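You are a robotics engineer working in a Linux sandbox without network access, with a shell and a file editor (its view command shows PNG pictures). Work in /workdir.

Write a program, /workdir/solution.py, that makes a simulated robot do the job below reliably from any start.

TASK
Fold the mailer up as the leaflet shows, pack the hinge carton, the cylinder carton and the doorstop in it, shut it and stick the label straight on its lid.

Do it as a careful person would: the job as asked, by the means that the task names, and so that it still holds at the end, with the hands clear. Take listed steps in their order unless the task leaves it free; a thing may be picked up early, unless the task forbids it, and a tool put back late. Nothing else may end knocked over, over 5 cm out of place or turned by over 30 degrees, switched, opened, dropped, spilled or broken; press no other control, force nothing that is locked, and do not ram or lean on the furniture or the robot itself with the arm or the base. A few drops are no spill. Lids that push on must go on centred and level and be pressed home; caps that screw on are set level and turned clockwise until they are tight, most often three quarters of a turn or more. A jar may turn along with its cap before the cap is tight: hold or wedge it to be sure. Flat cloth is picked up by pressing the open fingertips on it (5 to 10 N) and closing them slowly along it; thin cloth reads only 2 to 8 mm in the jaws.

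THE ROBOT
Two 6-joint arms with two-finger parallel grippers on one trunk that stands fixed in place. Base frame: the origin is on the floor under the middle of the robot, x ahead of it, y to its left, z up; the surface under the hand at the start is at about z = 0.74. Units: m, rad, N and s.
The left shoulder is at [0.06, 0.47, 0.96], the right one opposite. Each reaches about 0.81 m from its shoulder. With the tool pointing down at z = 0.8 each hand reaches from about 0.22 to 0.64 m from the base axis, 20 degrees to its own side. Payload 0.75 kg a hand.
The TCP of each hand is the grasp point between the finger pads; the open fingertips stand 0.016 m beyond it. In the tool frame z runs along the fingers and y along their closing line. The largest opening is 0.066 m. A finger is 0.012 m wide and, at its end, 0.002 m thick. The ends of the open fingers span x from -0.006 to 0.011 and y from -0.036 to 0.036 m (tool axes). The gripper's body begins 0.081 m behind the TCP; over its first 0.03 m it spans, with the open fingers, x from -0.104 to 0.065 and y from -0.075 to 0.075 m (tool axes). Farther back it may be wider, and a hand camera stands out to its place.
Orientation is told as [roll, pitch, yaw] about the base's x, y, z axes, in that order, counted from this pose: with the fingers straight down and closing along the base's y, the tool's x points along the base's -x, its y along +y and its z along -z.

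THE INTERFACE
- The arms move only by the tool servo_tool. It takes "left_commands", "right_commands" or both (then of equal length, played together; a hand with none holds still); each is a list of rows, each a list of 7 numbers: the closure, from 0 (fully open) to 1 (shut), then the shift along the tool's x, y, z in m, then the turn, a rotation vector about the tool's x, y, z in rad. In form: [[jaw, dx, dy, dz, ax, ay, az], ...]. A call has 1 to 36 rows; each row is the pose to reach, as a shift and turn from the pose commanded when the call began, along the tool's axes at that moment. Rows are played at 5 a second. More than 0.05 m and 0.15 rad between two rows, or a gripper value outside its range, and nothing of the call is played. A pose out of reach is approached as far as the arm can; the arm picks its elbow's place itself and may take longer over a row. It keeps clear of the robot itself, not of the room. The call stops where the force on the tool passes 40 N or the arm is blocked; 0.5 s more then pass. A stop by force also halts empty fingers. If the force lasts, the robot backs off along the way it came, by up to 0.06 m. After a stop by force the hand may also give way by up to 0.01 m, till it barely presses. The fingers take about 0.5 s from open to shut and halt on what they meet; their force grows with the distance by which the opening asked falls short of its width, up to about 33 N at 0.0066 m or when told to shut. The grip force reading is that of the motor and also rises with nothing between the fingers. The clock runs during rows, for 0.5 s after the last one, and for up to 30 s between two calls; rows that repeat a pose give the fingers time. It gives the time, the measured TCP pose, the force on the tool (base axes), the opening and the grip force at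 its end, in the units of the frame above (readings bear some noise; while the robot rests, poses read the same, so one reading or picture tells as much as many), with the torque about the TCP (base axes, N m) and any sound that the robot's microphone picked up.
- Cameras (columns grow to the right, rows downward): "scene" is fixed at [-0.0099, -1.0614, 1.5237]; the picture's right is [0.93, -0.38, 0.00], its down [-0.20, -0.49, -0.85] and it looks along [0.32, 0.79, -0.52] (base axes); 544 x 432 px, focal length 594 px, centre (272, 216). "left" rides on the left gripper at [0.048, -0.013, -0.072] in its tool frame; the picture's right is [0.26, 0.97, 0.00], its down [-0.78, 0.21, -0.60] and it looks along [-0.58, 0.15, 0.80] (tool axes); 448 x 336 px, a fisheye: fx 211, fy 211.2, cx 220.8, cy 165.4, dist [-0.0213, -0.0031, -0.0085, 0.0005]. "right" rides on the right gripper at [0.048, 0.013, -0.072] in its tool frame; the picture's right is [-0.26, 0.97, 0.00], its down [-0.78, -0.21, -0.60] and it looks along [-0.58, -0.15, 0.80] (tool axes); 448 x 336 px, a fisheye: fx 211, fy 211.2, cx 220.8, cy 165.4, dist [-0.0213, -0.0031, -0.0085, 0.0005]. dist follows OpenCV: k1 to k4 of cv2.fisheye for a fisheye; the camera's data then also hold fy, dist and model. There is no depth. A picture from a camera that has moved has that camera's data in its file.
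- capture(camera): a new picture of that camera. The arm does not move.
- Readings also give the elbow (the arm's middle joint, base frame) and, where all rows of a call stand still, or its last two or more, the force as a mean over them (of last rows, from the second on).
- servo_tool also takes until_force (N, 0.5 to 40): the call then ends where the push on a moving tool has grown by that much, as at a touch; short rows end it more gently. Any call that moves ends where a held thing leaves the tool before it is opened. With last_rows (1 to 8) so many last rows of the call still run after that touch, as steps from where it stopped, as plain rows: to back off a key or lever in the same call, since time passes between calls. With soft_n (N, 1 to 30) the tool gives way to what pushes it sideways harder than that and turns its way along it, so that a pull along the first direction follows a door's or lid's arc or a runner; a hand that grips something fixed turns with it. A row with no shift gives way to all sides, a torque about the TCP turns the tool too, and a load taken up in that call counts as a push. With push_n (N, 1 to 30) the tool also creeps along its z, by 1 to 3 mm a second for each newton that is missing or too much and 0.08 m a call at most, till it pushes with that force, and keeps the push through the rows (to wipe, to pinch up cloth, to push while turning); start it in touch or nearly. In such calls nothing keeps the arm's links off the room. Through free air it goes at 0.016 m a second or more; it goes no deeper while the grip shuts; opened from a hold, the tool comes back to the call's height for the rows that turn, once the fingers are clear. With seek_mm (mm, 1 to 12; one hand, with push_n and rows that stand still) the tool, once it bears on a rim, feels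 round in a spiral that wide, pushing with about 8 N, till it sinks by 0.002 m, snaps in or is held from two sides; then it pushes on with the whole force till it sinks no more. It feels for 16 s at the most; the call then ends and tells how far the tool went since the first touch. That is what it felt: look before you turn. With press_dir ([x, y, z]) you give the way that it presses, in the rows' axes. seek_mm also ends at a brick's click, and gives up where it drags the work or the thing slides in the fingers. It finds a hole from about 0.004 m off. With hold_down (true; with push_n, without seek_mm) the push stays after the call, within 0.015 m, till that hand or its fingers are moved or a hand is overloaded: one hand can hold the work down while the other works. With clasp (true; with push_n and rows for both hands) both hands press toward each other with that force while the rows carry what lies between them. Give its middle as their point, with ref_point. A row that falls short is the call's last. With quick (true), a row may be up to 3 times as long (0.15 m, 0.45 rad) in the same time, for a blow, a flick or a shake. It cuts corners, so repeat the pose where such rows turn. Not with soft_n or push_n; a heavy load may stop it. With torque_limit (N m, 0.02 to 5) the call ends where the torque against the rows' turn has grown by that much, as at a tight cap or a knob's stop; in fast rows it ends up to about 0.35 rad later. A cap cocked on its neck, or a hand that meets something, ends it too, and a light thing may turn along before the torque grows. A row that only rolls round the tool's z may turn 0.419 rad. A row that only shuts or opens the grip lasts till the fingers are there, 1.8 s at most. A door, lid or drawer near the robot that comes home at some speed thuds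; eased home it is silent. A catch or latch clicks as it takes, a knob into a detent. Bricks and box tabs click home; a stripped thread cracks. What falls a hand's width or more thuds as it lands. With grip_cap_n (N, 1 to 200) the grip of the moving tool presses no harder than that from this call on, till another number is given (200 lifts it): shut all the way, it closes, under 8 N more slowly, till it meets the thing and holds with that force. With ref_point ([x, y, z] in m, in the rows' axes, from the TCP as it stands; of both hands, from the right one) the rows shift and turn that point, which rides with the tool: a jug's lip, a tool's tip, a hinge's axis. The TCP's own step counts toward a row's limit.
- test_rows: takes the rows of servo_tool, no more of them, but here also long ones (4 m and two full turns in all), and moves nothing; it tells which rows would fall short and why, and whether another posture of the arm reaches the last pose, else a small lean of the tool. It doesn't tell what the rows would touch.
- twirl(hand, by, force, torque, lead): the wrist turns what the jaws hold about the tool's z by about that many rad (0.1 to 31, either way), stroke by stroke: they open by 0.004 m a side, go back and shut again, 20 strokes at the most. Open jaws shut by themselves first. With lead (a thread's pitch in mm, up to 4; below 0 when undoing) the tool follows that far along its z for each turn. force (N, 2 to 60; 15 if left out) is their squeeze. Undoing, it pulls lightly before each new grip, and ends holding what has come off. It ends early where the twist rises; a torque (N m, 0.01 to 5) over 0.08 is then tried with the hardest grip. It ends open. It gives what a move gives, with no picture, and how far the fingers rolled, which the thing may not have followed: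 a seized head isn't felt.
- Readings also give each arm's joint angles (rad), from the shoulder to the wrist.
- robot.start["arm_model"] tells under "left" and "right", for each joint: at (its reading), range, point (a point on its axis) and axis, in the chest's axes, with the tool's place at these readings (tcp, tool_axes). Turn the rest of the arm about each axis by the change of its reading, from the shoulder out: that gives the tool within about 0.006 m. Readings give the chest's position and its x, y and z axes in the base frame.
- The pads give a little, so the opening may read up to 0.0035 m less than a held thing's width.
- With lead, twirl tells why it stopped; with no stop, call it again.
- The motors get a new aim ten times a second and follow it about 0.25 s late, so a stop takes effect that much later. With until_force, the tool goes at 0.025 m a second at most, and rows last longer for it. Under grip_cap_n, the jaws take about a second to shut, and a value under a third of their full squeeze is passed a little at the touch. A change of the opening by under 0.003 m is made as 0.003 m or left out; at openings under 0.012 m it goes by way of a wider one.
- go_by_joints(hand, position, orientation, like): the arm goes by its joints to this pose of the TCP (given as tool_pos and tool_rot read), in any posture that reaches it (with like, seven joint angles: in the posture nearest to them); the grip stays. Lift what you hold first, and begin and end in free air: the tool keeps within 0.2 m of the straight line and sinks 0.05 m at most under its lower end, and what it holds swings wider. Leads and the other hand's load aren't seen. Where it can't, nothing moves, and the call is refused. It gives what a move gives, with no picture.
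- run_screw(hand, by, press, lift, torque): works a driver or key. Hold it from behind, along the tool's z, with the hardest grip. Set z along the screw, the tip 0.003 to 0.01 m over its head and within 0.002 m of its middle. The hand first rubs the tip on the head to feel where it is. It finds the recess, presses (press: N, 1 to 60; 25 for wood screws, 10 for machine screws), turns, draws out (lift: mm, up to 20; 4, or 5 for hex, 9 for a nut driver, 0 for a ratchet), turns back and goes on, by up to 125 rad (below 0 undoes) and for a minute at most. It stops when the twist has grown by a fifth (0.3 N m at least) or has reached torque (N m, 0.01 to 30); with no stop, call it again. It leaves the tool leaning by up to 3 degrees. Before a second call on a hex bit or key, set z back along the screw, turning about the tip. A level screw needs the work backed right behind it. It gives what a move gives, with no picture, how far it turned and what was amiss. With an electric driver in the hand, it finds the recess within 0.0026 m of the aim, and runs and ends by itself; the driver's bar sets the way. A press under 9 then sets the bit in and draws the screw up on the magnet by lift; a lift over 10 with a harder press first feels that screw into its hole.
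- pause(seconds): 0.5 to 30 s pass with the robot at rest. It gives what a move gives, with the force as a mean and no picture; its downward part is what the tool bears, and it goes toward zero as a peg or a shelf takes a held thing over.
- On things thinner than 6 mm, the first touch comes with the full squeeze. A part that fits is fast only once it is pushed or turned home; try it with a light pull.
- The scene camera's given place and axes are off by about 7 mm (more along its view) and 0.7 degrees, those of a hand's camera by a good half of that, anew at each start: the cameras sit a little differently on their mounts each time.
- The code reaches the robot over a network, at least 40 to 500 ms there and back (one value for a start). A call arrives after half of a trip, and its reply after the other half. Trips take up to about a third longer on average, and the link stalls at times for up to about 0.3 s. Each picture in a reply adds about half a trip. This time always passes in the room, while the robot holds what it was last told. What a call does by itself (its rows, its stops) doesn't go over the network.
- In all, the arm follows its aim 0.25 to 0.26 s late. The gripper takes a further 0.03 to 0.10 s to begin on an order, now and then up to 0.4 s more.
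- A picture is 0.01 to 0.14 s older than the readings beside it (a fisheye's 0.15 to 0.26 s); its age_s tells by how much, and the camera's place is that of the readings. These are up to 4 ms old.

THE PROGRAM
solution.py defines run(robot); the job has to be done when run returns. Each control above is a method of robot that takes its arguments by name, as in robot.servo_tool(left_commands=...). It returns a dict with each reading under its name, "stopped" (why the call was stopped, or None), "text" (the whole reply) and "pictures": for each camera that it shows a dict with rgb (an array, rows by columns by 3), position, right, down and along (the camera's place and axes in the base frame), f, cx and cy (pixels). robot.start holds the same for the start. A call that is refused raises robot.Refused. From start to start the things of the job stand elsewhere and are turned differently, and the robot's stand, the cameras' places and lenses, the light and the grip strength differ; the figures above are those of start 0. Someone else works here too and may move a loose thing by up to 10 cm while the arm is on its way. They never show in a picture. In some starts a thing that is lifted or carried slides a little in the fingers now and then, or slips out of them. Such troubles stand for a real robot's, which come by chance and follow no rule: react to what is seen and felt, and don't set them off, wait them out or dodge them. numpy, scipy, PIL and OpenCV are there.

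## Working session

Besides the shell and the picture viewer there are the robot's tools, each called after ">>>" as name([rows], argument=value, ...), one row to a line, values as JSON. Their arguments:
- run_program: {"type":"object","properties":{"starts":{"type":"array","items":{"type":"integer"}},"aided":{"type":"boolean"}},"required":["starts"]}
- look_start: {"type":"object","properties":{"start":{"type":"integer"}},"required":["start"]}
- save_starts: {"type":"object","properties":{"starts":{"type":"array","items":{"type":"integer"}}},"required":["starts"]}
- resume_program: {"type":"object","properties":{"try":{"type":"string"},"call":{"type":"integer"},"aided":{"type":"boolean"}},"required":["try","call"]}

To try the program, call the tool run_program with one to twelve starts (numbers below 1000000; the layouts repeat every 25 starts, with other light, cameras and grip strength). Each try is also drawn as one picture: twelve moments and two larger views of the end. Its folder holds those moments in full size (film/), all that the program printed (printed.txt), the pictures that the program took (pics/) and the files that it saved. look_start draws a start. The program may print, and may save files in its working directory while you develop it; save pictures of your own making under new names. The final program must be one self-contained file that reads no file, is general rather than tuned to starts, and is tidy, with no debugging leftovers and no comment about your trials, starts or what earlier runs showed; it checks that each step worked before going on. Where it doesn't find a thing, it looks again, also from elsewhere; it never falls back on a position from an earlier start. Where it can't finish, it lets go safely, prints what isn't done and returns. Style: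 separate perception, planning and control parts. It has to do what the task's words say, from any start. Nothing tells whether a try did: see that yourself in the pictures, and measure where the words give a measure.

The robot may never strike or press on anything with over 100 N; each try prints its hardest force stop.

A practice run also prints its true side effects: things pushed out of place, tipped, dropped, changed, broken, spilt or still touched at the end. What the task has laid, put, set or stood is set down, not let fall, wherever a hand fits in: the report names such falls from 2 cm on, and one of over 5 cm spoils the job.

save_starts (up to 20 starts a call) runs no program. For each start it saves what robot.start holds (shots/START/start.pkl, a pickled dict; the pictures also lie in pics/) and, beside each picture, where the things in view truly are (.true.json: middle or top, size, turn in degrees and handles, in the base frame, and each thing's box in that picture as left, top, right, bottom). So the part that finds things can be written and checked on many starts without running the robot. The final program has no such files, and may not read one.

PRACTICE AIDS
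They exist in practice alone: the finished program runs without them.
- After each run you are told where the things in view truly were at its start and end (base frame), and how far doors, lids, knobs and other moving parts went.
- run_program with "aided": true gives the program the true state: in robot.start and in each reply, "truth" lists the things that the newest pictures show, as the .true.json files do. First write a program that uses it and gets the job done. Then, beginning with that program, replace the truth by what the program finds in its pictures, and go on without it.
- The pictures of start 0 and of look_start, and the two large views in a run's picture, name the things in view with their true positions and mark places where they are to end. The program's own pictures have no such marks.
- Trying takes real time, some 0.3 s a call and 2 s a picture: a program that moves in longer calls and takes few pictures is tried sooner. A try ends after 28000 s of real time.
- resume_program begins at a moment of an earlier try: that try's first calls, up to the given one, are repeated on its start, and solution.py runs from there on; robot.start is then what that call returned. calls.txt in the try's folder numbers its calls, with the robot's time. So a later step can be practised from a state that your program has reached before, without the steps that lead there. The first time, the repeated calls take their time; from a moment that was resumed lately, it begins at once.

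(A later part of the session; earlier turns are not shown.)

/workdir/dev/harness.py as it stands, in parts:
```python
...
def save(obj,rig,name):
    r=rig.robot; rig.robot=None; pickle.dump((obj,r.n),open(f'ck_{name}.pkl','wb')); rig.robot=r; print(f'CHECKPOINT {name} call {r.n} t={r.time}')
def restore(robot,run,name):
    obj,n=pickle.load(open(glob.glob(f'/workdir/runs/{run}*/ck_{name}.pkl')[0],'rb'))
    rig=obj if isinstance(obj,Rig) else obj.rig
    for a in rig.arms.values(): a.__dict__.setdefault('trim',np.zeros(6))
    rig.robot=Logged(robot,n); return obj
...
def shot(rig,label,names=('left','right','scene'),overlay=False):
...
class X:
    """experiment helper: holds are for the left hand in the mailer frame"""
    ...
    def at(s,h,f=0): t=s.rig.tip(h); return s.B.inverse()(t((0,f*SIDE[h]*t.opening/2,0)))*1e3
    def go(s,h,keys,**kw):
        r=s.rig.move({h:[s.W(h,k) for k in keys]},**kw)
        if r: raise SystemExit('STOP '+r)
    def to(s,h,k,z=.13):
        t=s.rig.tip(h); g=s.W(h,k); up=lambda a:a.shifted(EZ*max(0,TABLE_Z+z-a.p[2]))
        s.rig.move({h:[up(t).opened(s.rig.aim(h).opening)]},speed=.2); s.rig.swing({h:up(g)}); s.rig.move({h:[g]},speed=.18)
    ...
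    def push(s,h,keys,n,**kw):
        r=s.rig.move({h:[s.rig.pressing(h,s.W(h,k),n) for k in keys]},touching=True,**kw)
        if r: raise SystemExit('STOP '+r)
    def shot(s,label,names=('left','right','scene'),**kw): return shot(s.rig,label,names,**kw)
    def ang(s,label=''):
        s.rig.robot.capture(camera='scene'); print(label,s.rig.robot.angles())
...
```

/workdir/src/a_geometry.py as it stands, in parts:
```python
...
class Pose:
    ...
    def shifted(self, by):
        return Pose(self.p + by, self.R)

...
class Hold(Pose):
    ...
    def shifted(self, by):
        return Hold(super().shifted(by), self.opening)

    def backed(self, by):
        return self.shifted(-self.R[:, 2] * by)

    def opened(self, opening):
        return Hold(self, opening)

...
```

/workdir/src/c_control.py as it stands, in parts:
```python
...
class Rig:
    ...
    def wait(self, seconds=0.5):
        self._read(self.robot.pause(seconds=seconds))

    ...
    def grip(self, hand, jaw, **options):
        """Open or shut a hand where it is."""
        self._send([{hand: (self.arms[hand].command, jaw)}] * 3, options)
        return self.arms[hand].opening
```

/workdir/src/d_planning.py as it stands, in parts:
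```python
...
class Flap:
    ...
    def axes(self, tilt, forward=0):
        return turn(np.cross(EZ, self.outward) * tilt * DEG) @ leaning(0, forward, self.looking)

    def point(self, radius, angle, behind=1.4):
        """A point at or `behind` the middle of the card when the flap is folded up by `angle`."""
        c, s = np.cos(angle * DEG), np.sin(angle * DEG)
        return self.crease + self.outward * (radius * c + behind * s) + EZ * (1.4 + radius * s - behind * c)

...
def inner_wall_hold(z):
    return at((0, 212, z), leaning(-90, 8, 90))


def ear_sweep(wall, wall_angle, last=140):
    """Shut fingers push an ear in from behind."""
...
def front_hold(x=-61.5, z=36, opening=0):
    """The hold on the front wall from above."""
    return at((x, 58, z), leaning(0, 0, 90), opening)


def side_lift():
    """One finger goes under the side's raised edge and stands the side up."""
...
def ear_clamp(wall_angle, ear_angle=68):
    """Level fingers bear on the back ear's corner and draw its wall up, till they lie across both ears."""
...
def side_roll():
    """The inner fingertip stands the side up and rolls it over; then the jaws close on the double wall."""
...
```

```bash
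cd /workdir; for r in 029 034 035 040 041 042; do echo "=== $r"; cat runs/${r}_start21/solution.py; done; cat runs/035_start21/printed.txt | tail -30; cat runs/042_start21/printed.txt | tail -30
```

```text
=== 029
import sys; sys.path.insert(0,'/workdir/dev')
from harness import *
L,R='left','right'
def drag(rig,x,goal,N,tilt=0,op=66):
    k=lambda z:at((0,125,z),leaning(-90,tilt,-20 if not tilt else 0),op)
    rig.move({h:[x.W(h,k(70))] for h in HANDS}); x.see(L,slide=.01,flat=True)
    rig.move({h:[x.W(h,k(10))] for h in HANDS}); rig.move({h:[rig.pressing(h,x.W(h,k(4)),N)] for h in HANDS},speed=.03,touching=True)
    a=[rig.tip(h).p for h in HANDS]; B=x.B; G=on_table(*goal); print('F',[rig.arms[h].force[2] for h in HANDS])
    rig.move({h:[rig.pressing(h,k(4).sided(h).moved(B.toward(G,s)),N) for s in (.25,.5,.75,1)] for h in HANDS},speed=.05,touching=True)
    b=[rig.tip(h).p for h in HANDS]; ang=lambda p:np.arctan2(*(p[0]-p[1])[1::-1])
    place=x.est.mailer.place+np.r_[(np.mean(b,0)-np.mean(a,0))[:2],ang(b)-ang(a)]; print('goal',np.array(goal)*[1e3,1e3,57.3],'hands',place*[1e3,1e3,57.3],[rig.arms[h].force[2] for h in HANDS])
    x.est.expect_place(place,.01,.08)
    rig.move({h:[x.W(h,k(70))] for h in HANDS}); x.see(L,slide=.01,flat=True)
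def wall(rig,x,w,h=L):
    F=ear_flap(w); n=f'{h} {w} ear'
    P=Flap(F.crease[:2],EY,55.4,0)
    fw=15 if w=='back' else 0; x.to(h,P.prise(fw,35)[0][0]); x.see(h,slide=.004)
    x.prise(h,P,fw,35); x.see(h,{n:6},slide=.003)
    s=F.scoop(45,30); x.to(h,s[0]); x.go(h,s[1:2]); x.go(h,s[2:],speed=.03,touching=True)
    e=EAR_BEND[w][0]
    x.go(h,[F.outer_finger(F.point(r,a),45,30) for r,a in ((49,15),(48,28),(42,38))]+[F.outer_finger(F.point(28,e-1),e,30)],speed=.04)
    x.go(h,[ear_pinch(w,0,4)],speed=.04,rest=2); x.ang('pinched')
    for K in(range(11,111,11),(121,132),(139,146)):
        x.go(h,[ear_pinch(w,k,4) for k in K],speed=.05,spin=.4,touching=True); print(ear_pinch(w,K[-1]).p*1e3,x.at(h),rig.arms[h].force); x.ang(f'{K[-1]}')
    x.shot('top',(h,'scene'))
    x.go(h,[ear_pinch(w,k,10) for k in (132,110,88,77)],speed=.05,spin=.4); k=ear_pinch(w,77,14)
    x.go(h,[k,k.backed(.045),k.backed(.045).shifted(EZ*.06)],speed=.08); x.shot('free',(h,'scene'))
def run(robot):
    rig=restore(robot,'007','cal'); x=X(rig)
    drag(rig,x,(.35,.04,-15*DEG),10); drag(rig,x,(.35,0,0),5); drag(rig,x,(.35,0,0),14)
    x.go(L,[at((40,230,130),leaning(0,0,0))])
    x.go(R,[inner_wall_hold(70)]); x.see(R,slide=.004); x.go(R,[inner_wall_hold(12)]); x.push(R,[inner_wall_hold(7.4)],16,speed=.03)
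    save(rig,rig,'held')
    wall(rig,x,'back'); save(rig,rig,'back')
    x.est.expect({'back':65,'lid':-8},8)
    wall(rig,x,'front'); save(rig,rig,'front')
=== 034
import sys; sys.path.insert(0,'/workdir/dev')
from steps import *
def run(robot):
    rig=restore(robot,'029','back'); x=X(rig)
    x.est.expect({'back':65,'lid':-8,'left back ear':0},8); rig.felt(R,TABLE_Z+CARD); rig.estimator.raise_arm(L,-.001)
    wall(rig,x,'front'); x.est.expect({'front':72,'left front ear':0,'left back ear':0},8); x.see(L); save(rig,rig,'front')
    ear(rig,x,'front',L,72); ear(rig,x,'back',L,64); x.est.expect({'left front ear':75,'left back ear':75},10)
    hold(rig,x,L); save(rig,rig,'lears')
    x.go(R,[inner_wall_hold(100)])
    ear(rig,x,'front',R,72); ear(rig,x,'back',R,64); x.est.expect({'right front ear':75,'right back ear':75},10)
    x.to(R,SIDE_FLAP.prise(0,30)[0][0]); x.see(R); save(rig,rig,'ears')
    side(rig,x,R); save(rig,rig,'rolled')
=== 035
import sys; sys.path.insert(0,'/workdir/dev')
from steps import *
def run(robot):
    rig=restore(robot,'034','front'); x=X(rig)
    ear(rig,x,'front',L,66); ear(rig,x,'back',L,58); x.est.expect({'left front ear':75,'left back ear':75},10)
    hold(rig,x,L); save(rig,rig,'lears')
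    x.go(R,[inner_wall_hold(100)])
    ear(rig,x,'front',R,66); ear(rig,x,'back',R,58); x.est.expect({'right front ear':75,'right back ear':75},10)
    x.to(R,SIDE_FLAP.prise(0,30)[0][0]); x.see(R); save(rig,rig,'ears')
    side(rig,x,R); save(rig,rig,'rolled')
=== 040
import sys; sys.path.insert(0,'/workdir/dev')
from steps import *
def run(robot):
    rig=restore(robot,'035','ears'); x=X(rig)
    x.to(L,front_hold(-80,90,66)); x.go(L,[front_hold(-80,36,66)]); x.go(L,[front_hold(-66,36,8)],speed=.06); rig.grip(L,SHUT,grip_cap_n=20)
    u,r,a=side_lift(); x.go(L,[front_hold(z=84)],speed=.06); x.to(R,u[0],.15); x.go(R,u[1:],speed=.06); x.shot('under',(R,'scene'))
    x.go(R,r[:1]); x.push(L,[front_hold()],3,speed=.05)
    x.go(R,r[1:],speed=.08); x.shot('up',(R,'scene')); x.go(R,a,speed=.12); x.shot('free',(R,'scene')); save(rig,rig,'lifted')
    s,r,e=side_roll(); x.go(R,s[:1]); x.go(R,s[1:]+r[:1],speed=.08); x.shot('stand',(R,'scene'))
    for k in (r[1:3],r[3:5],r[5:6],r[6:7],r[7:8]): x.go(R,k,speed=.04,touching=True,grip_cap_n=15,rest=1); x.shot('roll',(R,'scene'))
    x.go(R,[e],speed=.04,touching=True,rest=4); x.shot('shut',(R,'scene')); save(rig,rig,'squeezed')
    k=e.opened(.03); x.go(R,[k,k.backed(.1)],grip_cap_n=200); x.shot('free',(R,'scene'))
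=== 041
import sys; sys.path.insert(0,'/workdir/dev')
from steps import *
def run(robot):
    rig=restore(robot,'040','lifted'); x=X(rig)
    x.go(L,[front_hold(-70,40,30),front_hold(-80,45,66),front_hold(-80,130,66)],speed=.1,grip_cap_n=200)
    x.to(L,ear_clamp(56).shifted(EZ*.05+EY*.03),.15)
    x.to(R,front_hold(-80,90,66),.15); x.go(R,[front_hold(-80,36,66)]); x.go(R,[front_hold(-66,36,8)],speed=.06); rig.grip(R,SHUT,grip_cap_n=20); x.push(R,[front_hold()],2,speed=.03)
    x.go(L,[ear_clamp(56).shifted(EZ*.015)]); x.shot('over',(L,'scene')); save(rig,rig,'over')
    for A in ((56,),(62,68),(74,),(80,),(86,),(92,)):
        x.push(L,[ear_clamp(a) for a in A],7,speed=.03,rest=1); x.shot(f'{A[-1]}',(L,'scene')); print('   want',ear_clamp(A[-1]).p*1e3,rig.arms[L].force)
    x.go(R,[front_hold(-62,40,30),front_hold(-64,45,50),front_hold(-64,130,50)],speed=.1,grip_cap_n=200); x.shot('let go',(L,R,'scene')); save(rig,rig,'clamped')
=== 042
import sys; sys.path.insert(0,'/workdir/dev')
from steps import *
def run(robot):
    rig=restore(robot,'041','clamped'); x=X(rig)
    s,r,e=side_roll(); K=lambda r,a:at(SIDE_WALL.point(r,a,4)-EX*7,SIDE_WALL.axes(40,0),8,-SIDE_WALL.finger)
    x.to(R,K(146,30),.17); x.go(R,[K(144,9),K(123,9)],speed=.06); x.go(R,[K(122,20)],speed=.06); x.ang('20')
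    x.go(R,s[1:]+r[:1],speed=.08); x.shot('stand',(R,'scene'))
    for k in (r[1:3],r[3:4],r[4:5],r[5:6],r[6:7],r[7:8]): x.go(R,k,speed=.04,touching=True,grip_cap_n=15,rest=1); x.shot('roll',(R,'scene'))
    x.go(R,[e],speed=.04,touching=True,rest=4); x.shot('shut',(R,'scene')); save(rig,rig,'squeezed')
    k=e.opened(.03); x.go(R,[k,k.backed(.1)],grip_cap_n=200); x.shot('free',(R,'scene'))
    x.go(L,[ear_clamp(92).shifted(EZ*.03),ear_clamp(92).shifted(EZ*.07+EY*.05)]); x.shot('free',(L,R,'scene')); save(rig,rig,'rolled')
ear | mailer [0.359, 0.004, 0.742] -3.0 t0 Lfront ear=140 Rfront ear=-1 Rback ear=-1 front=57 Lback ear=-3 back~=57 | l:[-45.9  72.6  40. ] Fz4 o0.0 r:[   2.  -214.7    4.1] Fz12 o65.9
ear | mailer [0.356, 0.004, 0.742] -2.0 t0 Lback ear=132 back=52 Lfront ear=70 Lwing=1 Rfront ear=-1 Rback ear=-1 | l:[50.5 71.7 41.4] Fz4 o0.0 r:[   2.  -214.7    4.1] Fz13 o65.9
see left 0.77 [358.4   7.4  -2.2] front=65.4~1.0 back=65.2~2.9 lid=-8.4~5.7 left front ear=71.6~7.3 left back ear=75.0~10.0 | TRUE mailer [0.356, 0.004, 0.742] -2.0 t0 Rfront ear=-1 Rback ear=-1 Lfront ear=70 Lback ear=66 Lwing=1
felt [ -0.4 213.1   3.1] [ -0.4 213.1   3.6] [-10.2   7.6  14.8]
CHECKPOINT lears call 138 t=181.8
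ear | mailer [0.362, 0.002, 0.742] -1.0 t0 Rfront ear=142 front=57 Lfront ear=70 Lback ear=66 Rback ear=-1 | l:[  2.7 211.5   3.9] Fz12 o65.9 r:[-45.9 -73.6  38.5] Fz4 o0.0
ear | mailer [0.361, 0.002, 0.742] -2.0 t0 Rback ear=128 back=54 Lback ear=66 Lfront ear=70 | l:[  3.4 211.    4.3] Fz14 o65.9 r:[ 51.5 -72.9  41.2] Fz4 o0.0
see right 0.45 [363.5   6.5  -0.4] front=65.2~1.0 back=65.2~2.8 lid=-8.2~5.7 left front ear=71.2~7.3 left back ear=75.0~10.0 right front ear=69.8~2.7 right back ear=73.1~4.6 | TRUE mailer [0.361, 0.002, 0.742] -2.0 t0 Lback ear=66 Rfront ear=71 Lfront ear=70 Rback ear=64
CHECKPOINT ears call 157 t=215.2
prise top mailer [0.361, 0.002, 0.742] -1.0 t0 Rinner=18 Rtop=10 Rback ear=64 Rfront ear=71 Lback ear=66 Lfront ear=70
prised mailer [0.361, 0.002, 0.742] -1.0 t0 Rinner=2 Rback ear=64 Rfront ear=71 Lback ear=66 Lfront ear=70
scoop [   2.4 -232.7   -0. ] [  0.  226.6   0.7] [ -6.1 -11.3   7.3]
up | mailer [0.363, 0.002, 0.742] -1.0 t0 Rback ear=64 Rfront ear=71 Rinner=4 Lback ear=66 Lfront ear=70 | l:[  5.2 212.2   3.9] Fz15 o65.9 r:[  -0.2 -110.2   51.1] Fz4 o0.0
56 | mailer [0.363, 0.002, 0.742] -1.0 t0 Rfront ear=71 Rback ear=64 Lback ear=66 Lfront ear=70 Rinner=4 | l:[  5.2 212.2   3.9] Fz15 o65.9 r:[ -0.2 -86.8  69.9] Fz-4 o56.0
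54 | mailer [0.363, 0.002, 0.742] -1.0 t0 Rfront ear=71 Rback ear=64 Lback ear=66 Lfront ear=70 front=57 | l:[  5.2 212.2   3.9] Fz14 o65.9 r:[ -0.3 -81.6  59.7] Fz1 o53.0
48 | mailer [0.363, 0.002, 0.742] -1.0 t0 Rfront ear=71 Rback ear=64 front=57 back=54 Lback ear=66 | l:[  5.2 212.2   3.9] Fz15 o65.9 r:[ -1.6 -82.   44.7] Fz2 o46.9
40 | mailer [0.363, 0.002, 0.742] -1.0 t0 Rfront ear=71 Rback ear=64 front=57 back=54 Rinner=4 | l:[  5.2 212.2   3.9] Fz16 o65.9 r:[ -0.4 -85.1  31.6] Fz4 o40.3
26 | mailer [0.363, 0.002, 0.742] -1.0 t0 Rfront ear=71 Rback ear=64 Rinner=4 front=57 back=54 | l:[  5.2 212.2   3.9] Fz15 o65.9 r:[ -0.4 -92.8  23.3] Fz2 o28.7
5 | mailer [0.363, 0.002, 0.742] -1.0 t0 Rfront ear=71 Rback ear=64 Rinner=4 Lback ear=66 Lfront ear=70 | l:[  5.2 212.2   3.9] Fz15 o65.9 r:[  -1.1 -103.6   20.8] Fz-5 o4.7
CHECKPOINT rolled call 194 t=253.7
20 mailer [0.36, 0.003, 0.746] -1.0 t2 Lback ear=70 Lfront ear=71 Louter=2 Lwing=1 back=85 front=84 Rfront ear=71 Rinner=3 Rtop=6 Router=15
stand | mailer [0.359, 0.005, 0.76] -2.0 t10 Rinner=11 Lback ear=77 Lfront ear=76 Rtop=94 Rfront ear=71 Louter=10 Router=23 Rback ear=66 | l:[ 4.1 78.9 57.3] Fz12 o3.0 r:[  -6.8 -112.2  116.5] Fz1 o9.3
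roll | mailer [0.359, 0.003, 0.744] -2.0 t1 Rinner=6 Lback ear=66 Lfront ear=66 Louter=1 Rfront ear=78 Rtop=91 Rback ear=81 Router=44 Lwing=1 | l:[ 3.1 78.3 57.2] Fz11 o3.2 r:[ -6.4 -80.   98.9] Fz1 o24.7
roll | mailer [0.359, 0.003, 0.741] -2.0 t0 Lback ear=64 Rinner=7 Lfront ear=65 Rfront ear=72 Louter=1 Rback ear=77 Rtop=101 Router=32 Lwing=1 | l:[ 3.  78.3 56.8] Fz10 o2.9 r:[ -6.5 -83.7  80.4] Fz2 o54.7
roll | mailer [0.359, 0.003, 0.741] -2.0 t0 Lback ear=64 Rinner=8 Lfront ear=65 Rfront ear=75 Rback ear=75 Louter=1 Router=28 Rtop=110 Lwing=1 | l:[ 3.8 79.  56.8] Fz12 o3.0 r:[ -5.5 -81.8  69.5] Fz10 o55.3
roll | mailer [0.359, 0.003, 0.741] -2.0 t0 Rinner=8 Lback ear=64 Lfront ear=65 Rfront ear=97 Rback ear=92 Louter=1 Router=38 Rtop=110 Lwing=1 | l:[ 3.  78.3 56.8] Fz9 o2.9 r:[ -5.5 -73.8  67.9] Fz22 o47.7
  [238] stopped in row 3 (right hand): the force on the tool passed its limit at 49 N (the readings are from after the stop); the commanded pose is now the measured one
STOP stopped in row 3 (right hand): the force on the tool passed its limit at 49 N (the readings are from after the stop); the commanded pose is now the measured one
```

View /workdir/start0/pics/000_scene.png

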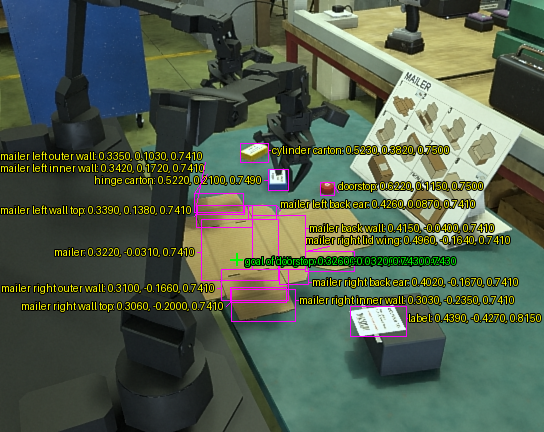

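```bash
cd /workdir; cat runs/040_start21/printed.txt | cut -c1-260 | head -8; cat runs/041_start21/printed.txt | cut -c1-260 | tail -5
cat > solution.py <<'E'
import sys; sys.path.insert(0,'/workdir/dev')
from steps import *
def sweep(rig,x,w,h,ang,last):
    K=ear_sweep(w,ang,last); x.to(h,K[0]); x.go(h,K[1:],speed=.07); x.shot('ear',(h,'scene'))
    x.go(h,[K[-3],K[-4],K[-4].backed(.07)],speed=.12); x.shot('rest',(h,'scene'))
def run(robot):
    rig=restore(robot,'035','lears'); x=X(rig)
    x.go(R,[inner_wall_hold(100)])
    sweep(rig,x,'front',R,60,160); sweep(rig,x,'back',R,48,165); save(rig,rig,'ears')
    x.to(L,front_hold(-80,90,66)); x.go(L,[front_hold(-80,36,66)]); x.go(L,[front_hold(-66,36,8)],speed=.06); rig.grip(L,SHUT,grip_cap_n=20)
    u,r,a=side_lift(); x.go(L,[front_hold(z=84)],speed=.06); x.to(R,u[0],.15); x.go(R,u[1:],speed=.06); x.shot('under',(R,'scene'))
    x.go(R,r[:2]); x.push(L,[front_hold()],3,speed=.05)
    x.go(R,r[2:],speed=.08); x.shot('up',(R,'scene')); x.go(R,a,speed=.12); x.shot('free',(R,'scene')); save(rig,rig,'lifted')
E
```

```text
  [162] stopped in row 5 (left hand): the held thing left the tool; the commanded pose is now the measured one
under | mailer [0.356, 0.005, 0.763] 0.0 t20 Router=2 Lback ear=66 Rfront ear=71 Lfront ear=70 Rback ear=64 front=70 | l:[-61.   57.4  84.2] Fz-4 o2.1 r:[ -10.9 -198.    27.4] Fz3 o49.0
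up | mailer [0.363, 0.004, 0.742] -1.0 t0 Rinner=8 Lfront ear=70 front=88 Rtop=11 Rfront ear=88 Router=78 Rback ear=82 Lback ear=66 | l:[-59.4  56.   40.3] Fz14 o2.3 r:[ -9.8 -87.  123.7] Fz1 o49.0
free | mailer [0.363, 0.004, 0.742] -1.0 t0 Lfront ear=70 front=88 Rinner=1 Rtop=4 Lback ear=66 Router=35 Rfront ear=83 Rback ear=64 | l:[-58.8  56.8  39.8] Fz14 o2.1 r:[  -9.8 -203.   114.4] Fz-4 o49.0
CHECKPOINT lifted call 179 t=240.3
stand | mailer [0.363, 0.004, 0.742] -1.0 t0 Rinner=7 Lfront ear=70 front=88 Rtop=10 Router=81 Rfront ear=89 Rback ear=84 Lback ear=66 | l:[-58.8  56.8  39.8] Fz14 o2.1 r:[  -5.4 -110.6  118.7] Fz0 o7.4
roll | mailer [0.363, 0.004, 0.741] -1.0 t0 Rinner=14 Rtop=31 Lfront ear=70 front=88 Router=90 Rfront ear=90 Rback ear=96 Lback ear=66 | l:[-58.7  56.6  39.8] Fz13 o2.1 r:[ -5.9 -78.7 100.9] Fz4 o24.9
roll | mailer [0.363, 0.004, 0.741] -1.0 t0 Rinner=63 Rtop=22 Lfront ear=70 Router=91 Rfront ear=107 front=88 Rback ear=99 Lback ear=66 | l:[-58.7  56.6  39.8] Fz13 o2.1 r:[ -6.  -77.1  74.5] Fz14 o54.9
   want [ 5.5 80.7 57.9] [0.3 0.2 7.3]
92 | mailer [0.359, 0.004, 0.741] -1.0 t0 Lback ear=69 Lfront ear=70 Rfront ear=76 front=89 Lwing=1 Router=14 Rback ear=63 back=85 | l:[ 1.8 76.5 56.3] Fz10 o2.9 r:[-62.  -55.6  39.5] Fz7 o2.1
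   want [ 0.6 80.7 53.8] [-0.3  0.6 10.5]
let go | mailer [0.359, 0.004, 0.742] -1.0 t0 Lback ear=69 Lfront ear=70 Lwing=1 back=86 front=84 Rfront ear=71 | l:[ 1.8 76.7 56.5] Fz10 o2.9 r:[-63.4 -58.5 128.3] Fz-6 o49.8
CHECKPOINT clamped call 216 t=277.5
```

>>> resume_program(try="035_start21", call=138, aided=true)

```text
start 21: the program ran to its end; ended at 238 s after 41 calls; force stops 0; side effects: order box front is still touched; picture: runs/043_start21/film.png
truly, at the start (base frame, m): mailer middle [0.353, -0.014, 0.741], turned -85.0 degrees; hinge carton middle [0.369, 0.321, 0.749], turned 62.0 degrees; mailer inside top [0.357, -0.014, 0.743], turned -85.0 degrees; cylinder carton middle [0.471, 0.327, 0.75], turned -37.0 degrees; doorstop middle [0.607, 0.208, 0.75], turned -28.0 degrees; label middle [0.446, -0.392, 0.815], turned -84.0 degrees; mailer right outer wall middle [0.365, -0.149, 0.741], turned to 0.0 degrees (shut 90.0, open 0.0); mailer right front ear middle [0.272, -0.149, 0.741], turned to -0.0 degrees (shut 90.0, open 0.0); mailer right wall top middle [0.368, -0.184, 0.741], turned to 0.0 degrees (shut 90.0, open 0.0); mailer front wall middle [0.26, -0.023, 0.741], turned to 0.0 degrees (shut 90.0, open 0.0); mailer right back ear middle [0.455, -0.133, 0.741], turned to 0.0 degrees (shut 90.0, open 0.0); mailer right inner wall middle [0.371, -0.218, 0.741], turned to 0.0 degrees (shut 90.0, open 0.0); mailer back wall middle [0.445, -0.006, 0.741], turned to -0.0 degrees (shut 90.0, open 0.0); mailer left outer wall middle [0.341, 0.12, 0.741], turned to 0.0 degrees (shut 90.0, open 0.0); mailer left front ear middle [0.25, 0.104, 0.741], turned to -0.0 degrees (shut 90.0, open 0.0); mailer right lid wing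 middle [0.547, -0.113, 0.741], turned to 0.0 degrees (shut 90.0, open 0.0)
truly, at the end (base frame, m): mailer middle [0.356, 0.004, 0.742], turned -91.0 degrees; hinge carton middle [0.369, 0.321, 0.749], turned 62.0 degrees; mailer inside top [0.36, 0.004, 0.743], turned -91.0 degrees; cylinder carton middle [0.471, 0.327, 0.75], turned -37.0 degrees; doorstop middle [0.607, 0.208, 0.75], turned -28.0 degrees; label middle [0.446, -0.392, 0.815], turned -84.0 degrees; mailer left front ear middle [0.323, 0.114, 0.772], turned to 70.4 degrees (shut 90.0, open 0.0); mailer front wall middle [0.295, 0.005, 0.773], turned to 89.9 degrees (shut 90.0, open 0.0); mailer right inner wall middle [0.352, -0.179, 0.803], turned to 1.3 degrees (shut 90.0, open 0.0); mailer right wall top middle [0.353, -0.153, 0.782], turned to 1.3 degrees (shut 90.0, open 0.0); mailer left outer wall middle [0.36, 0.139, 0.742], turned to 0.5 degrees (shut 90.0, open 0.0); mailer left back ear middle [0.421, 0.113, 0.781], turned to 66.2 degrees (shut 90.0, open 0.0); mailer left wall top middle [0.36, 0.174, 0.742], turned to -0.0 degrees (shut 90.0, open 0.0); mailer right outer wall middle [0.353, -0.125, 0.761], turned to 36.9 degrees (shut 90.0, open 0.0); mailer right front ear middle [0.32, -0.097, 0.772], turned to 85.5 degrees (shut 90.0, open 0.0); mailer back wall middle [0.438, 0.002, 0.766], turned to 49.9 degrees (shut 90.0, open 0.0)
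truly, parts that move: mailer right outer wall turns from 90 (shut) to 0 (open) degrees: 0 at the start, -0.2 to 80.6 on the way, 36.9 at the end; mailer right front ear turns from 90 (shut) to 0 (open) degrees: -0 at the start, -1.3 to 163.7 on the way, 85.5 at the end; mailer right wall top turns from 90 (shut) to 0 (open) degrees: 0 at the start, -0.5 to 10.7 on the way, 1.3 at the end; mailer front wall turns from 90 (shut) to 0 (open) degrees: 0 at the start, 0 to 89.9 on the way, 89.9 at the end; mailer right back ear turns from 90 (shut) to 0 (open) degrees: 0 at the start, -1 to 159.5 on the way, 81.4 at the end; mailer right inner wall turns from 90 (shut) to 0 (open) degrees: 0 at the start, -0.5 to 9.8 on the way, 1.3 at the end; mailer back wall turns from 90 (shut) to 0 (open) degrees: -0 at the start, -0 to 52.6 on the way, 49.9 at the end; mailer left outer wall turns from 90 (shut) to 0 (open) degrees: 0 at the start, 0 to 0.5 on the way, 0.5 at the end
ear | mailer [0.36, 0.002, 0.742] -2.0 t0 Rfront ear=164 front=53 Lback ear=66 Lfront ear=70 | l:[  2.7 211.5   3.9] Fz13 o65.9 r:[-60.1 -63.6  35.4] Fz4 o0.0
rest | mailer [0.36, 0.002, 0.742] -2.0 t0 Rfront ear=84 Lback ear=66 Lfront ear=70 Rback ear=-1 | l:[  3.4 211.    4.3] Fz14 o65.9 r:[ -39.3 -157.8   94.7] Fz-4 o0.0
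ear | mailer [0.359, 0.001, 0.742] -2.0 t0 Rback ear=160 back=49 Rfront ear=83 | l:[  3.4 211.    4.3] Fz14 o65.9 r:[ 69.1 -62.7  31.6] Fz4 o0.0
rest | mailer [0.359, 0.001, 0.742] -2.0 t0 Rback ear=81 Lfront ear=70 Lback ear=66 | l:[  3.3 210.8   4.4] Fz14 o65.9 r:[  50.6 -152.   102. ] Fz-4 o0.0
CHECKPOINT ears call 157 t=209.1
  [162] stopped in row 5 (left hand): the held thing left the tool; the commanded pose is now the measured one
under | mailer [0.351, 0.007, 0.764] -2.0 t20 Lfront ear=70 front=70 Rfront ear=83 Rback ear=81 Lback ear=66 | l:[-61.8  60.2  85.2] Fz-3 o2.1 r:[  -8.  -200.2   26.8] Fz4 o51.9
up | mailer [0.356, 0.004, 0.742] -1.0 t0 Rinner=7 Lfront ear=70 front=90 Rtop=8 Router=81 Rfront ear=89 Rback ear=83 Lback ear=66 | l:[-60.1  55.8  41.9] Fz19 o2.1 r:[-10.  -86.5 122.3] Fz0 o49.4
free | mailer [0.356, 0.004, 0.742] -1.0 t0 Lfront ear=70 front=90 Rinner=1 Rtop=1 Lback ear=66 Router=37 Rfront ear=86 back=50 | l:[-60.1  55.8  41.9] Fz19 o2.1 r:[ -10.  -203.9  113.7] Fz-4 o49.2
CHECKPOINT lifted call 179 t=238.2
```

```bash
cd /workdir; cat > solution.py <<'E'
import sys; sys.path.insert(0,'/workdir/dev')
from steps import *
def run(robot):
    rig=restore(robot,'043','lifted'); x=X(rig)
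    x.go(L,[front_hold(-70,40,30),front_hold(-80,45,66),front_hold(-80,130,66)],speed=.1,grip_cap_n=200)
    x.to(L,ear_clamp(50).shifted(EZ*.05+EY*.03),.15)
    x.to(R,front_hold(-80,90,66),.15); x.go(R,[front_hold(-80,36,66)]); x.go(R,[front_hold(-66,36,8)],speed=.06); rig.grip(R,SHUT,grip_cap_n=20); x.push(R,[front_hold()],2,speed=.03)
    x.go(L,[ear_clamp(50).shifted(EZ*.015)]); x.ang('over')
    for A in ((50,56,62,68),(74,80,86,92)):
        x.push(L,[ear_clamp(a) for a in A],7,speed=.03,rest=1); x.shot(f'{A[-1]}',(L,'scene'))
    x.go(R,[front_hold(-62,40,30),front_hold(-64,45,50),front_hold(-64,130,50)],speed=.1,grip_cap_n=200); x.shot('let go',(R,'scene')); save(rig,rig,'clamped')
    s,r,e=side_roll(); K=lambda r,a:at(SIDE_WALL.point(r,a,4)-EX*7,SIDE_WALL.axes(40,0),8,-SIDE_WALL.finger)
    x.to(R,K(146,30),.17); x.go(R,[K(144,9),K(123,9)],speed=.06); x.go(R,[K(122,20)],speed=.06); x.ang('20')
    x.go(R,s[1:3],speed=.06); x.ang('45')
    x.go(R,s[3:]+r[:1],speed=.08); x.shot('stand',(R,'scene')); save(rig,rig,'stood')
    for k in (r[1:3],r[3:4],r[4:5],r[5:6],r[6:7],r[7:8]): x.go(R,k,speed=.04,touching=True,grip_cap_n=15,rest=1); x.shot('roll',(R,'scene'))
    x.go(R,[e],speed=.04,touching=True,rest=4); x.shot('shut',(R,'scene')); save(rig,rig,'squeezed')
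    k=e.opened(.03); x.go(R,[k,k.backed(.1)],grip_cap_n=200); x.shot('free',(R,'scene'))
E
```

```text
(no output)
```

>>> resume_program(try="043_start21", call=179, aided=true)

```text
start 21: the program ran to its end; ended at 300 s after 58 calls; force stops 0; side effects: order box right side is still touched; order box right inner is still touched; order box left back ear is still touched; picture: runs/044_start21/film.png
truly, at the start (base frame, m): mailer middle [0.353, -0.014, 0.741], turned -85.0 degrees; hinge carton middle [0.369, 0.321, 0.749], turned 62.0 degrees; mailer inside top [0.357, -0.014, 0.743], turned -85.0 degrees; cylinder carton middle [0.471, 0.327, 0.75], turned -37.0 degrees; doorstop middle [0.607, 0.208, 0.75], turned -28.0 degrees; label middle [0.446, -0.392, 0.815], turned -84.0 degrees; mailer right outer wall middle [0.365, -0.149, 0.741], turned to 0.0 degrees (shut 90.0, open 0.0); mailer right front ear middle [0.272, -0.149, 0.741], turned to -0.0 degrees (shut 90.0, open 0.0); mailer right wall top middle [0.368, -0.184, 0.741], turned to 0.0 degrees (shut 90.0, open 0.0); mailer front wall middle [0.26, -0.023, 0.741], turned to 0.0 degrees (shut 90.0, open 0.0); mailer right back ear middle [0.455, -0.133, 0.741], turned to 0.0 degrees (shut 90.0, open 0.0); mailer right inner wall middle [0.371, -0.218, 0.741], turned to 0.0 degrees (shut 90.0, open 0.0); mailer back wall middle [0.445, -0.006, 0.741], turned to -0.0 degrees (shut 90.0, open 0.0); mailer left outer wall middle [0.341, 0.12, 0.741], turned to 0.0 degrees (shut 90.0, open 0.0); mailer left front ear middle [0.25, 0.104, 0.741], turned to -0.0 degrees (shut 90.0, open 0.0); mailer right lid wing middle [0.547, -0.113, 0.741], turned to 0.0 degrees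 (shut 90.0, open 0.0)
truly, at the end (base frame, m): mailer middle [0.326, -0.027, 0.787], turned -100.0 degrees; hinge carton middle [0.369, 0.321, 0.749], turned 62.0 degrees; mailer inside top [0.33, -0.027, 0.789], turned -100.0 degrees; cylinder carton middle [0.471, 0.327, 0.75], turned -37.0 degrees; doorstop middle [0.607, 0.208, 0.75], turned -28.0 degrees; label middle [0.446, -0.392, 0.815], turned -84.0 degrees; mailer right wall top middle [0.313, -0.101, 0.881], turned to 87.8 degrees (shut 90.0, open 0.0); mailer right inner wall middle [0.316, -0.085, 0.852], turned to 50.0 degrees (shut 90.0, open 0.0); mailer right outer wall middle [0.311, -0.114, 0.852], turned to 88.1 degrees (shut 90.0, open 0.0); mailer right front ear middle [0.275, -0.103, 0.852], turned to 89.2 degrees (shut 90.0, open 0.0); mailer left back ear middle [0.391, 0.087, 0.779], turned to 46.1 degrees (shut 90.0, open 0.0); mailer left outer wall middle [0.347, 0.1, 0.748], turned to 9.6 degrees (shut 90.0, open 0.0); mailer right back ear middle [0.349, -0.116, 0.851], turned to 89.2 degrees (shut 90.0, open 0.0); mailer left front ear middle [0.306, 0.094, 0.782], turned to 66.1 degrees (shut 90.0, open 0.0); mailer left wall top middle [0.353, 0.134, 0.743], turned to 4.8 degrees (shut 90.0, open 0.0); mailer left inner wall middle [0.359, 0.168, 0.742], turned to 4.2 degrees (shut 90.0, open 0.0)
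truly, parts that move: mailer right outer wall turns from 90 (shut) to 0 (open) degrees: 0 at the start, 0 to 90.4 on the way, 88.1 at the end; mailer right front ear turns from 90 (shut) to 0 (open) degrees: -0 at the start, -1.3 to 163.7 on the way, 89.2 at the end; mailer right wall top turns from 90 (shut) to 0 (open) degrees: 0 at the start, -0.5 to 99.7 on the way, 87.8 at the end; mailer front wall turns from 90 (shut) to 0 (open) degrees: 0 at the start, 0 to 89.9 on the way, 88.4 at the end; mailer right back ear turns from 90 (shut) to 0 (open) degrees: 0 at the start, -1 to 159.5 on the way, 89.2 at the end; mailer right inner wall turns from 90 (shut) to 0 (open) degrees: 0 at the start, -0.5 to 63.5 on the way, 50 at the end; mailer back wall turns from 90 (shut) to 0 (open) degrees: -0 at the start, -0 to 88.3 on the way, 88.3 at the end; mailer left outer wall turns from 90 (shut) to 0 (open) degrees: 0 at the start, 0 to 9.6 on the way, 9.6 at the end
 -3.0 t0 Lfront ear=71 Lback ear=67 Rfront ear=84 front=88 Lwing=1 Router=35 Rback ear=83 Rtop=1 | l:[ 3.2 77.9 55.6] Fz7 o4.0 r:[-60.3 -56.1  39.2] Fz10 o2.1
let go | mailer [0.356, 0.003, 0.742] -3.0 t0 Lfront ear=71 Lback ear=67 Lwing=1 back=88 front=88 Rfront ear=84 | l:[ 3.  78.  55.8] Fz8 o4.0 r:[-63.5 -58.2 128.8] Fz-6 o49.8
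CHECKPOINT clamped call 202 t=270.5
20 mailer [0.356, 0.003, 0.742] -3.0 t0 Lfront ear=70 Lback ear=67 Rinner=1 Rtop=1 Lwing=1 Router=35 back=88 front=88
45 mailer [0.356, 0.003, 0.742] -3.0 t0 Rinner=1 Lfront ear=70 Lback ear=67 Rtop=1 Lwing=1 Router=44 back=88 front=88
stand | mailer [0.356, 0.003, 0.742] -3.0 t0 Rinner=5 Lfront ear=70 Lback ear=66 Rtop=6 Lwing=1 Router=84 Rfront ear=89 | l:[ 2.5 78.2 55.5] Fz8 o3.8 r:[  -6.  -111.5  117.1] Fz0 o7.6
CHECKPOINT stood call 213 t=284.4
roll | mailer [0.356, 0.003, 0.741] -3.0 t0 Rinner=14 Lfront ear=70 Lback ear=66 Rtop=33 Louter=1 Router=90 Rfront ear=90 Lwing=1 Rback ear=90 | l:[ 2.5 78.2 55.5] Fz8 o3.8 r:[ -4.8 -78.2 100.1] Fz2 o24.7
roll | mailer [0.356, 0.003, 0.741] -3.0 t0 Rinner=13 Rtop=56 Lfront ear=70 Lback ear=66 Router=90 Rfront ear=90 Louter=1 Rback ear=90 Lwing=1 | l:[ 2.5 78.2 55.5] Fz8 o3.8 r:[ -5.5 -81.3  82. ] Fz4 o55.5
roll | mailer [0.356, 0.003, 0.741] -3.0 t0 Rtop=84 Rinner=12 Lfront ear=70 Lback ear=66 Router=88 Rfront ear=89 Rback ear=89 Louter=1 Lwing=1 | l:[ 2.5 78.2 55.5] Fz8 o3.6 r:[ -5.3 -80.9  64.1] Fz3 o55.3
roll | mailer [0.356, 0.003, 0.741] -3.0 t0 Rtop=99 Rinner=17 Router=88 Rfront ear=89 Lfront ear=70 Lback ear=66 Rback ear=89 Louter=1 Lwing=1 | l:[ 2.5 78.2 55.5] Fz9 o3.6 r:[ -5.1 -81.2  49.5] Fz5 o46.7
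roll | mailer [0.356, 0.003, 0.741] -3.0 t0 Rtop=100 Rinner=42 Router=90 Rfront ear=90 Rback ear=90 Lfront ear=70 Lback ear=66 Louter=1 Lwing=1 | l:[ 2.5 78.2 55.5] Fz10 o3.8 r:[ -4.6 -85.4  37. ] Fz7 o32.9
roll | mailer [0.356, 0.003, 0.741] -3.0 t0 Rinner=60 Router=90 Rtop=99 Rfront ear=90 Rback ear=90 Lfront ear=70 Lback ear=66 Lwing=1 | l:[ 2.5 78.2 55.5] Fz7 o4.0 r:[ -4.4 -90.6  29.6] Fz14 o22.2
shut | mailer [0.355, 0.003, 0.741] -3.0 t0 Rinner=64 Router=89 Rtop=98 Rfront ear=90 Rback ear=90 Lfront ear=69 Lback ear=65 Lwing=1 | l:[ 2.5 78.2 55.5] Fz8 o4.0 r:[ -5.2 -92.5  29.3] Fz-2 o20.9
CHECKPOINT squeezed call 234 t=296.9
free | mailer [0.326, -0.027, 0.787] -10.0 t19 Rtop=88 Rinner=50 Router=88 Rfront ear=89 Lback ear=46 Louter=10 Rback ear=89 Lfront ear=66 Ltop=5 Linner=4 | l:[ 1.2 78.8 52.6] Fz3 o4.4 r:[-43.5 -99.9 116.2] Fz-6 o30.0
```

```bash
cd /workdir; cat dev/sel.py; python dev/sel.py 044 16 24
```

```text
"""sel.py run i j k ... : small mosaic of chosen shots (negative = from the end)"""
import sys,glob; sys.path.insert(0,'/workdir/dev')
from harness import *
fs=sorted(glob.glob(f'/workdir/runs/{sys.argv[1]}*/shot_*.pkl')); ims=[]
for i in sys.argv[2:]:
    vs,est,_=pickle.load(open(fs[int(i.rstrip('o'))],'rb'))
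    for v in vs:
        im=draw(v,est.mailer if i.endswith('o') else None,1 if v.name!='scene' else 2)
        if v.name=='scene':
            c=(v.project(est.mailer.base((0.02,0,0.06)))*2).astype(int); y,x=np.clip(c[1]-168,0,864-336),np.clip(c[0]-224,0,1088-448); im=im[y:y+336,x:x+448].copy()
        cv2.putText(im,i,(5,20),0,.6,(0,255,255),2); ims.append(im)
cv2.imwrite('/workdir/tmp/a.png',grid(ims,min(4,len(ims)))); print(len(fs))Traceback (most recent call last):
  File "/workdir/dev/sel.py", line 6, in <module>
    vs,est,_=pickle.load(open(fs[int(i.rstrip('o'))],'rb'))
                              ~~^^^^^^^^^^^^^^^^^^^^
IndexError: list index out of range
```

View /workdir/tmp/a.png

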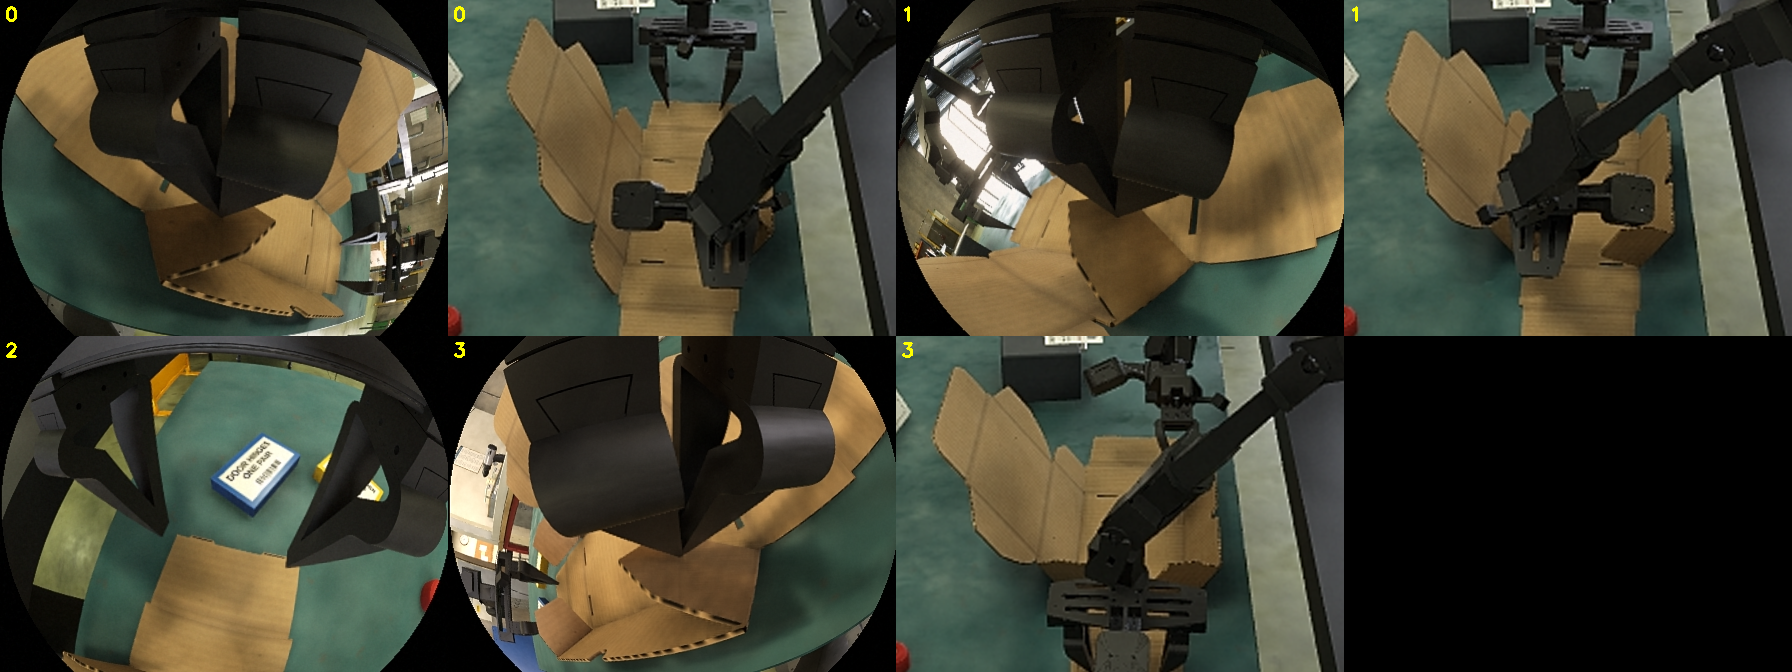

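```bash
cd /workdir; python dev/sel.py 044 -3 -2
```

```text
12
```

View /workdir/tmp/a.png

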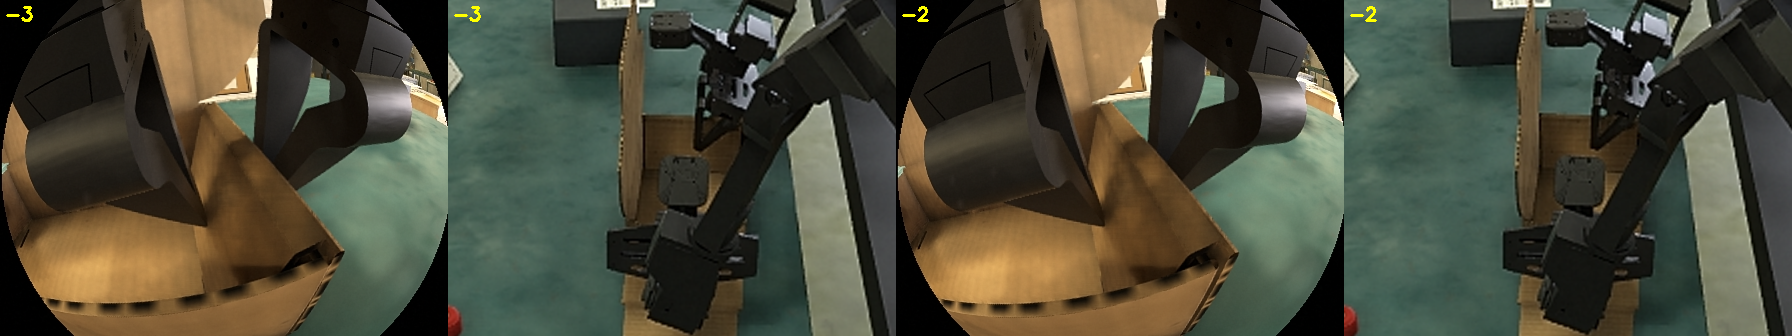

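```bash
cd /workdir; cat > solution.py <<'E'
import sys; sys.path.insert(0,'/workdir/dev')
from steps import *
def run(robot):
    rig=restore(robot,'044','squeezed'); x=X(rig)
    s,r,e=side_roll()
    for cap in (22,200):
        rig.grip(R,SHUT,grip_cap_n=cap); rig.wait(.5); x.shot(f'cap{cap}',(R,'scene'))
    for dz in (6,9,12):
        x.go(R,[e.shifted(EZ*dz*MM)],speed=.02,touching=True,rest=2); x.shot(f'up{dz}',(R,'scene'))
    x.go(R,[e.shifted(EZ*5*MM)],speed=.02,touching=True,rest=2); x.shot(f'down',(R,'scene'))
    k=e.shifted(EZ*5*MM).opened(.04); x.go(R,[k],grip_cap_n=200,rest=2); x.shot('free',(R,'scene'))
    print(rig.heard)
E
```

```text
(no output)
```

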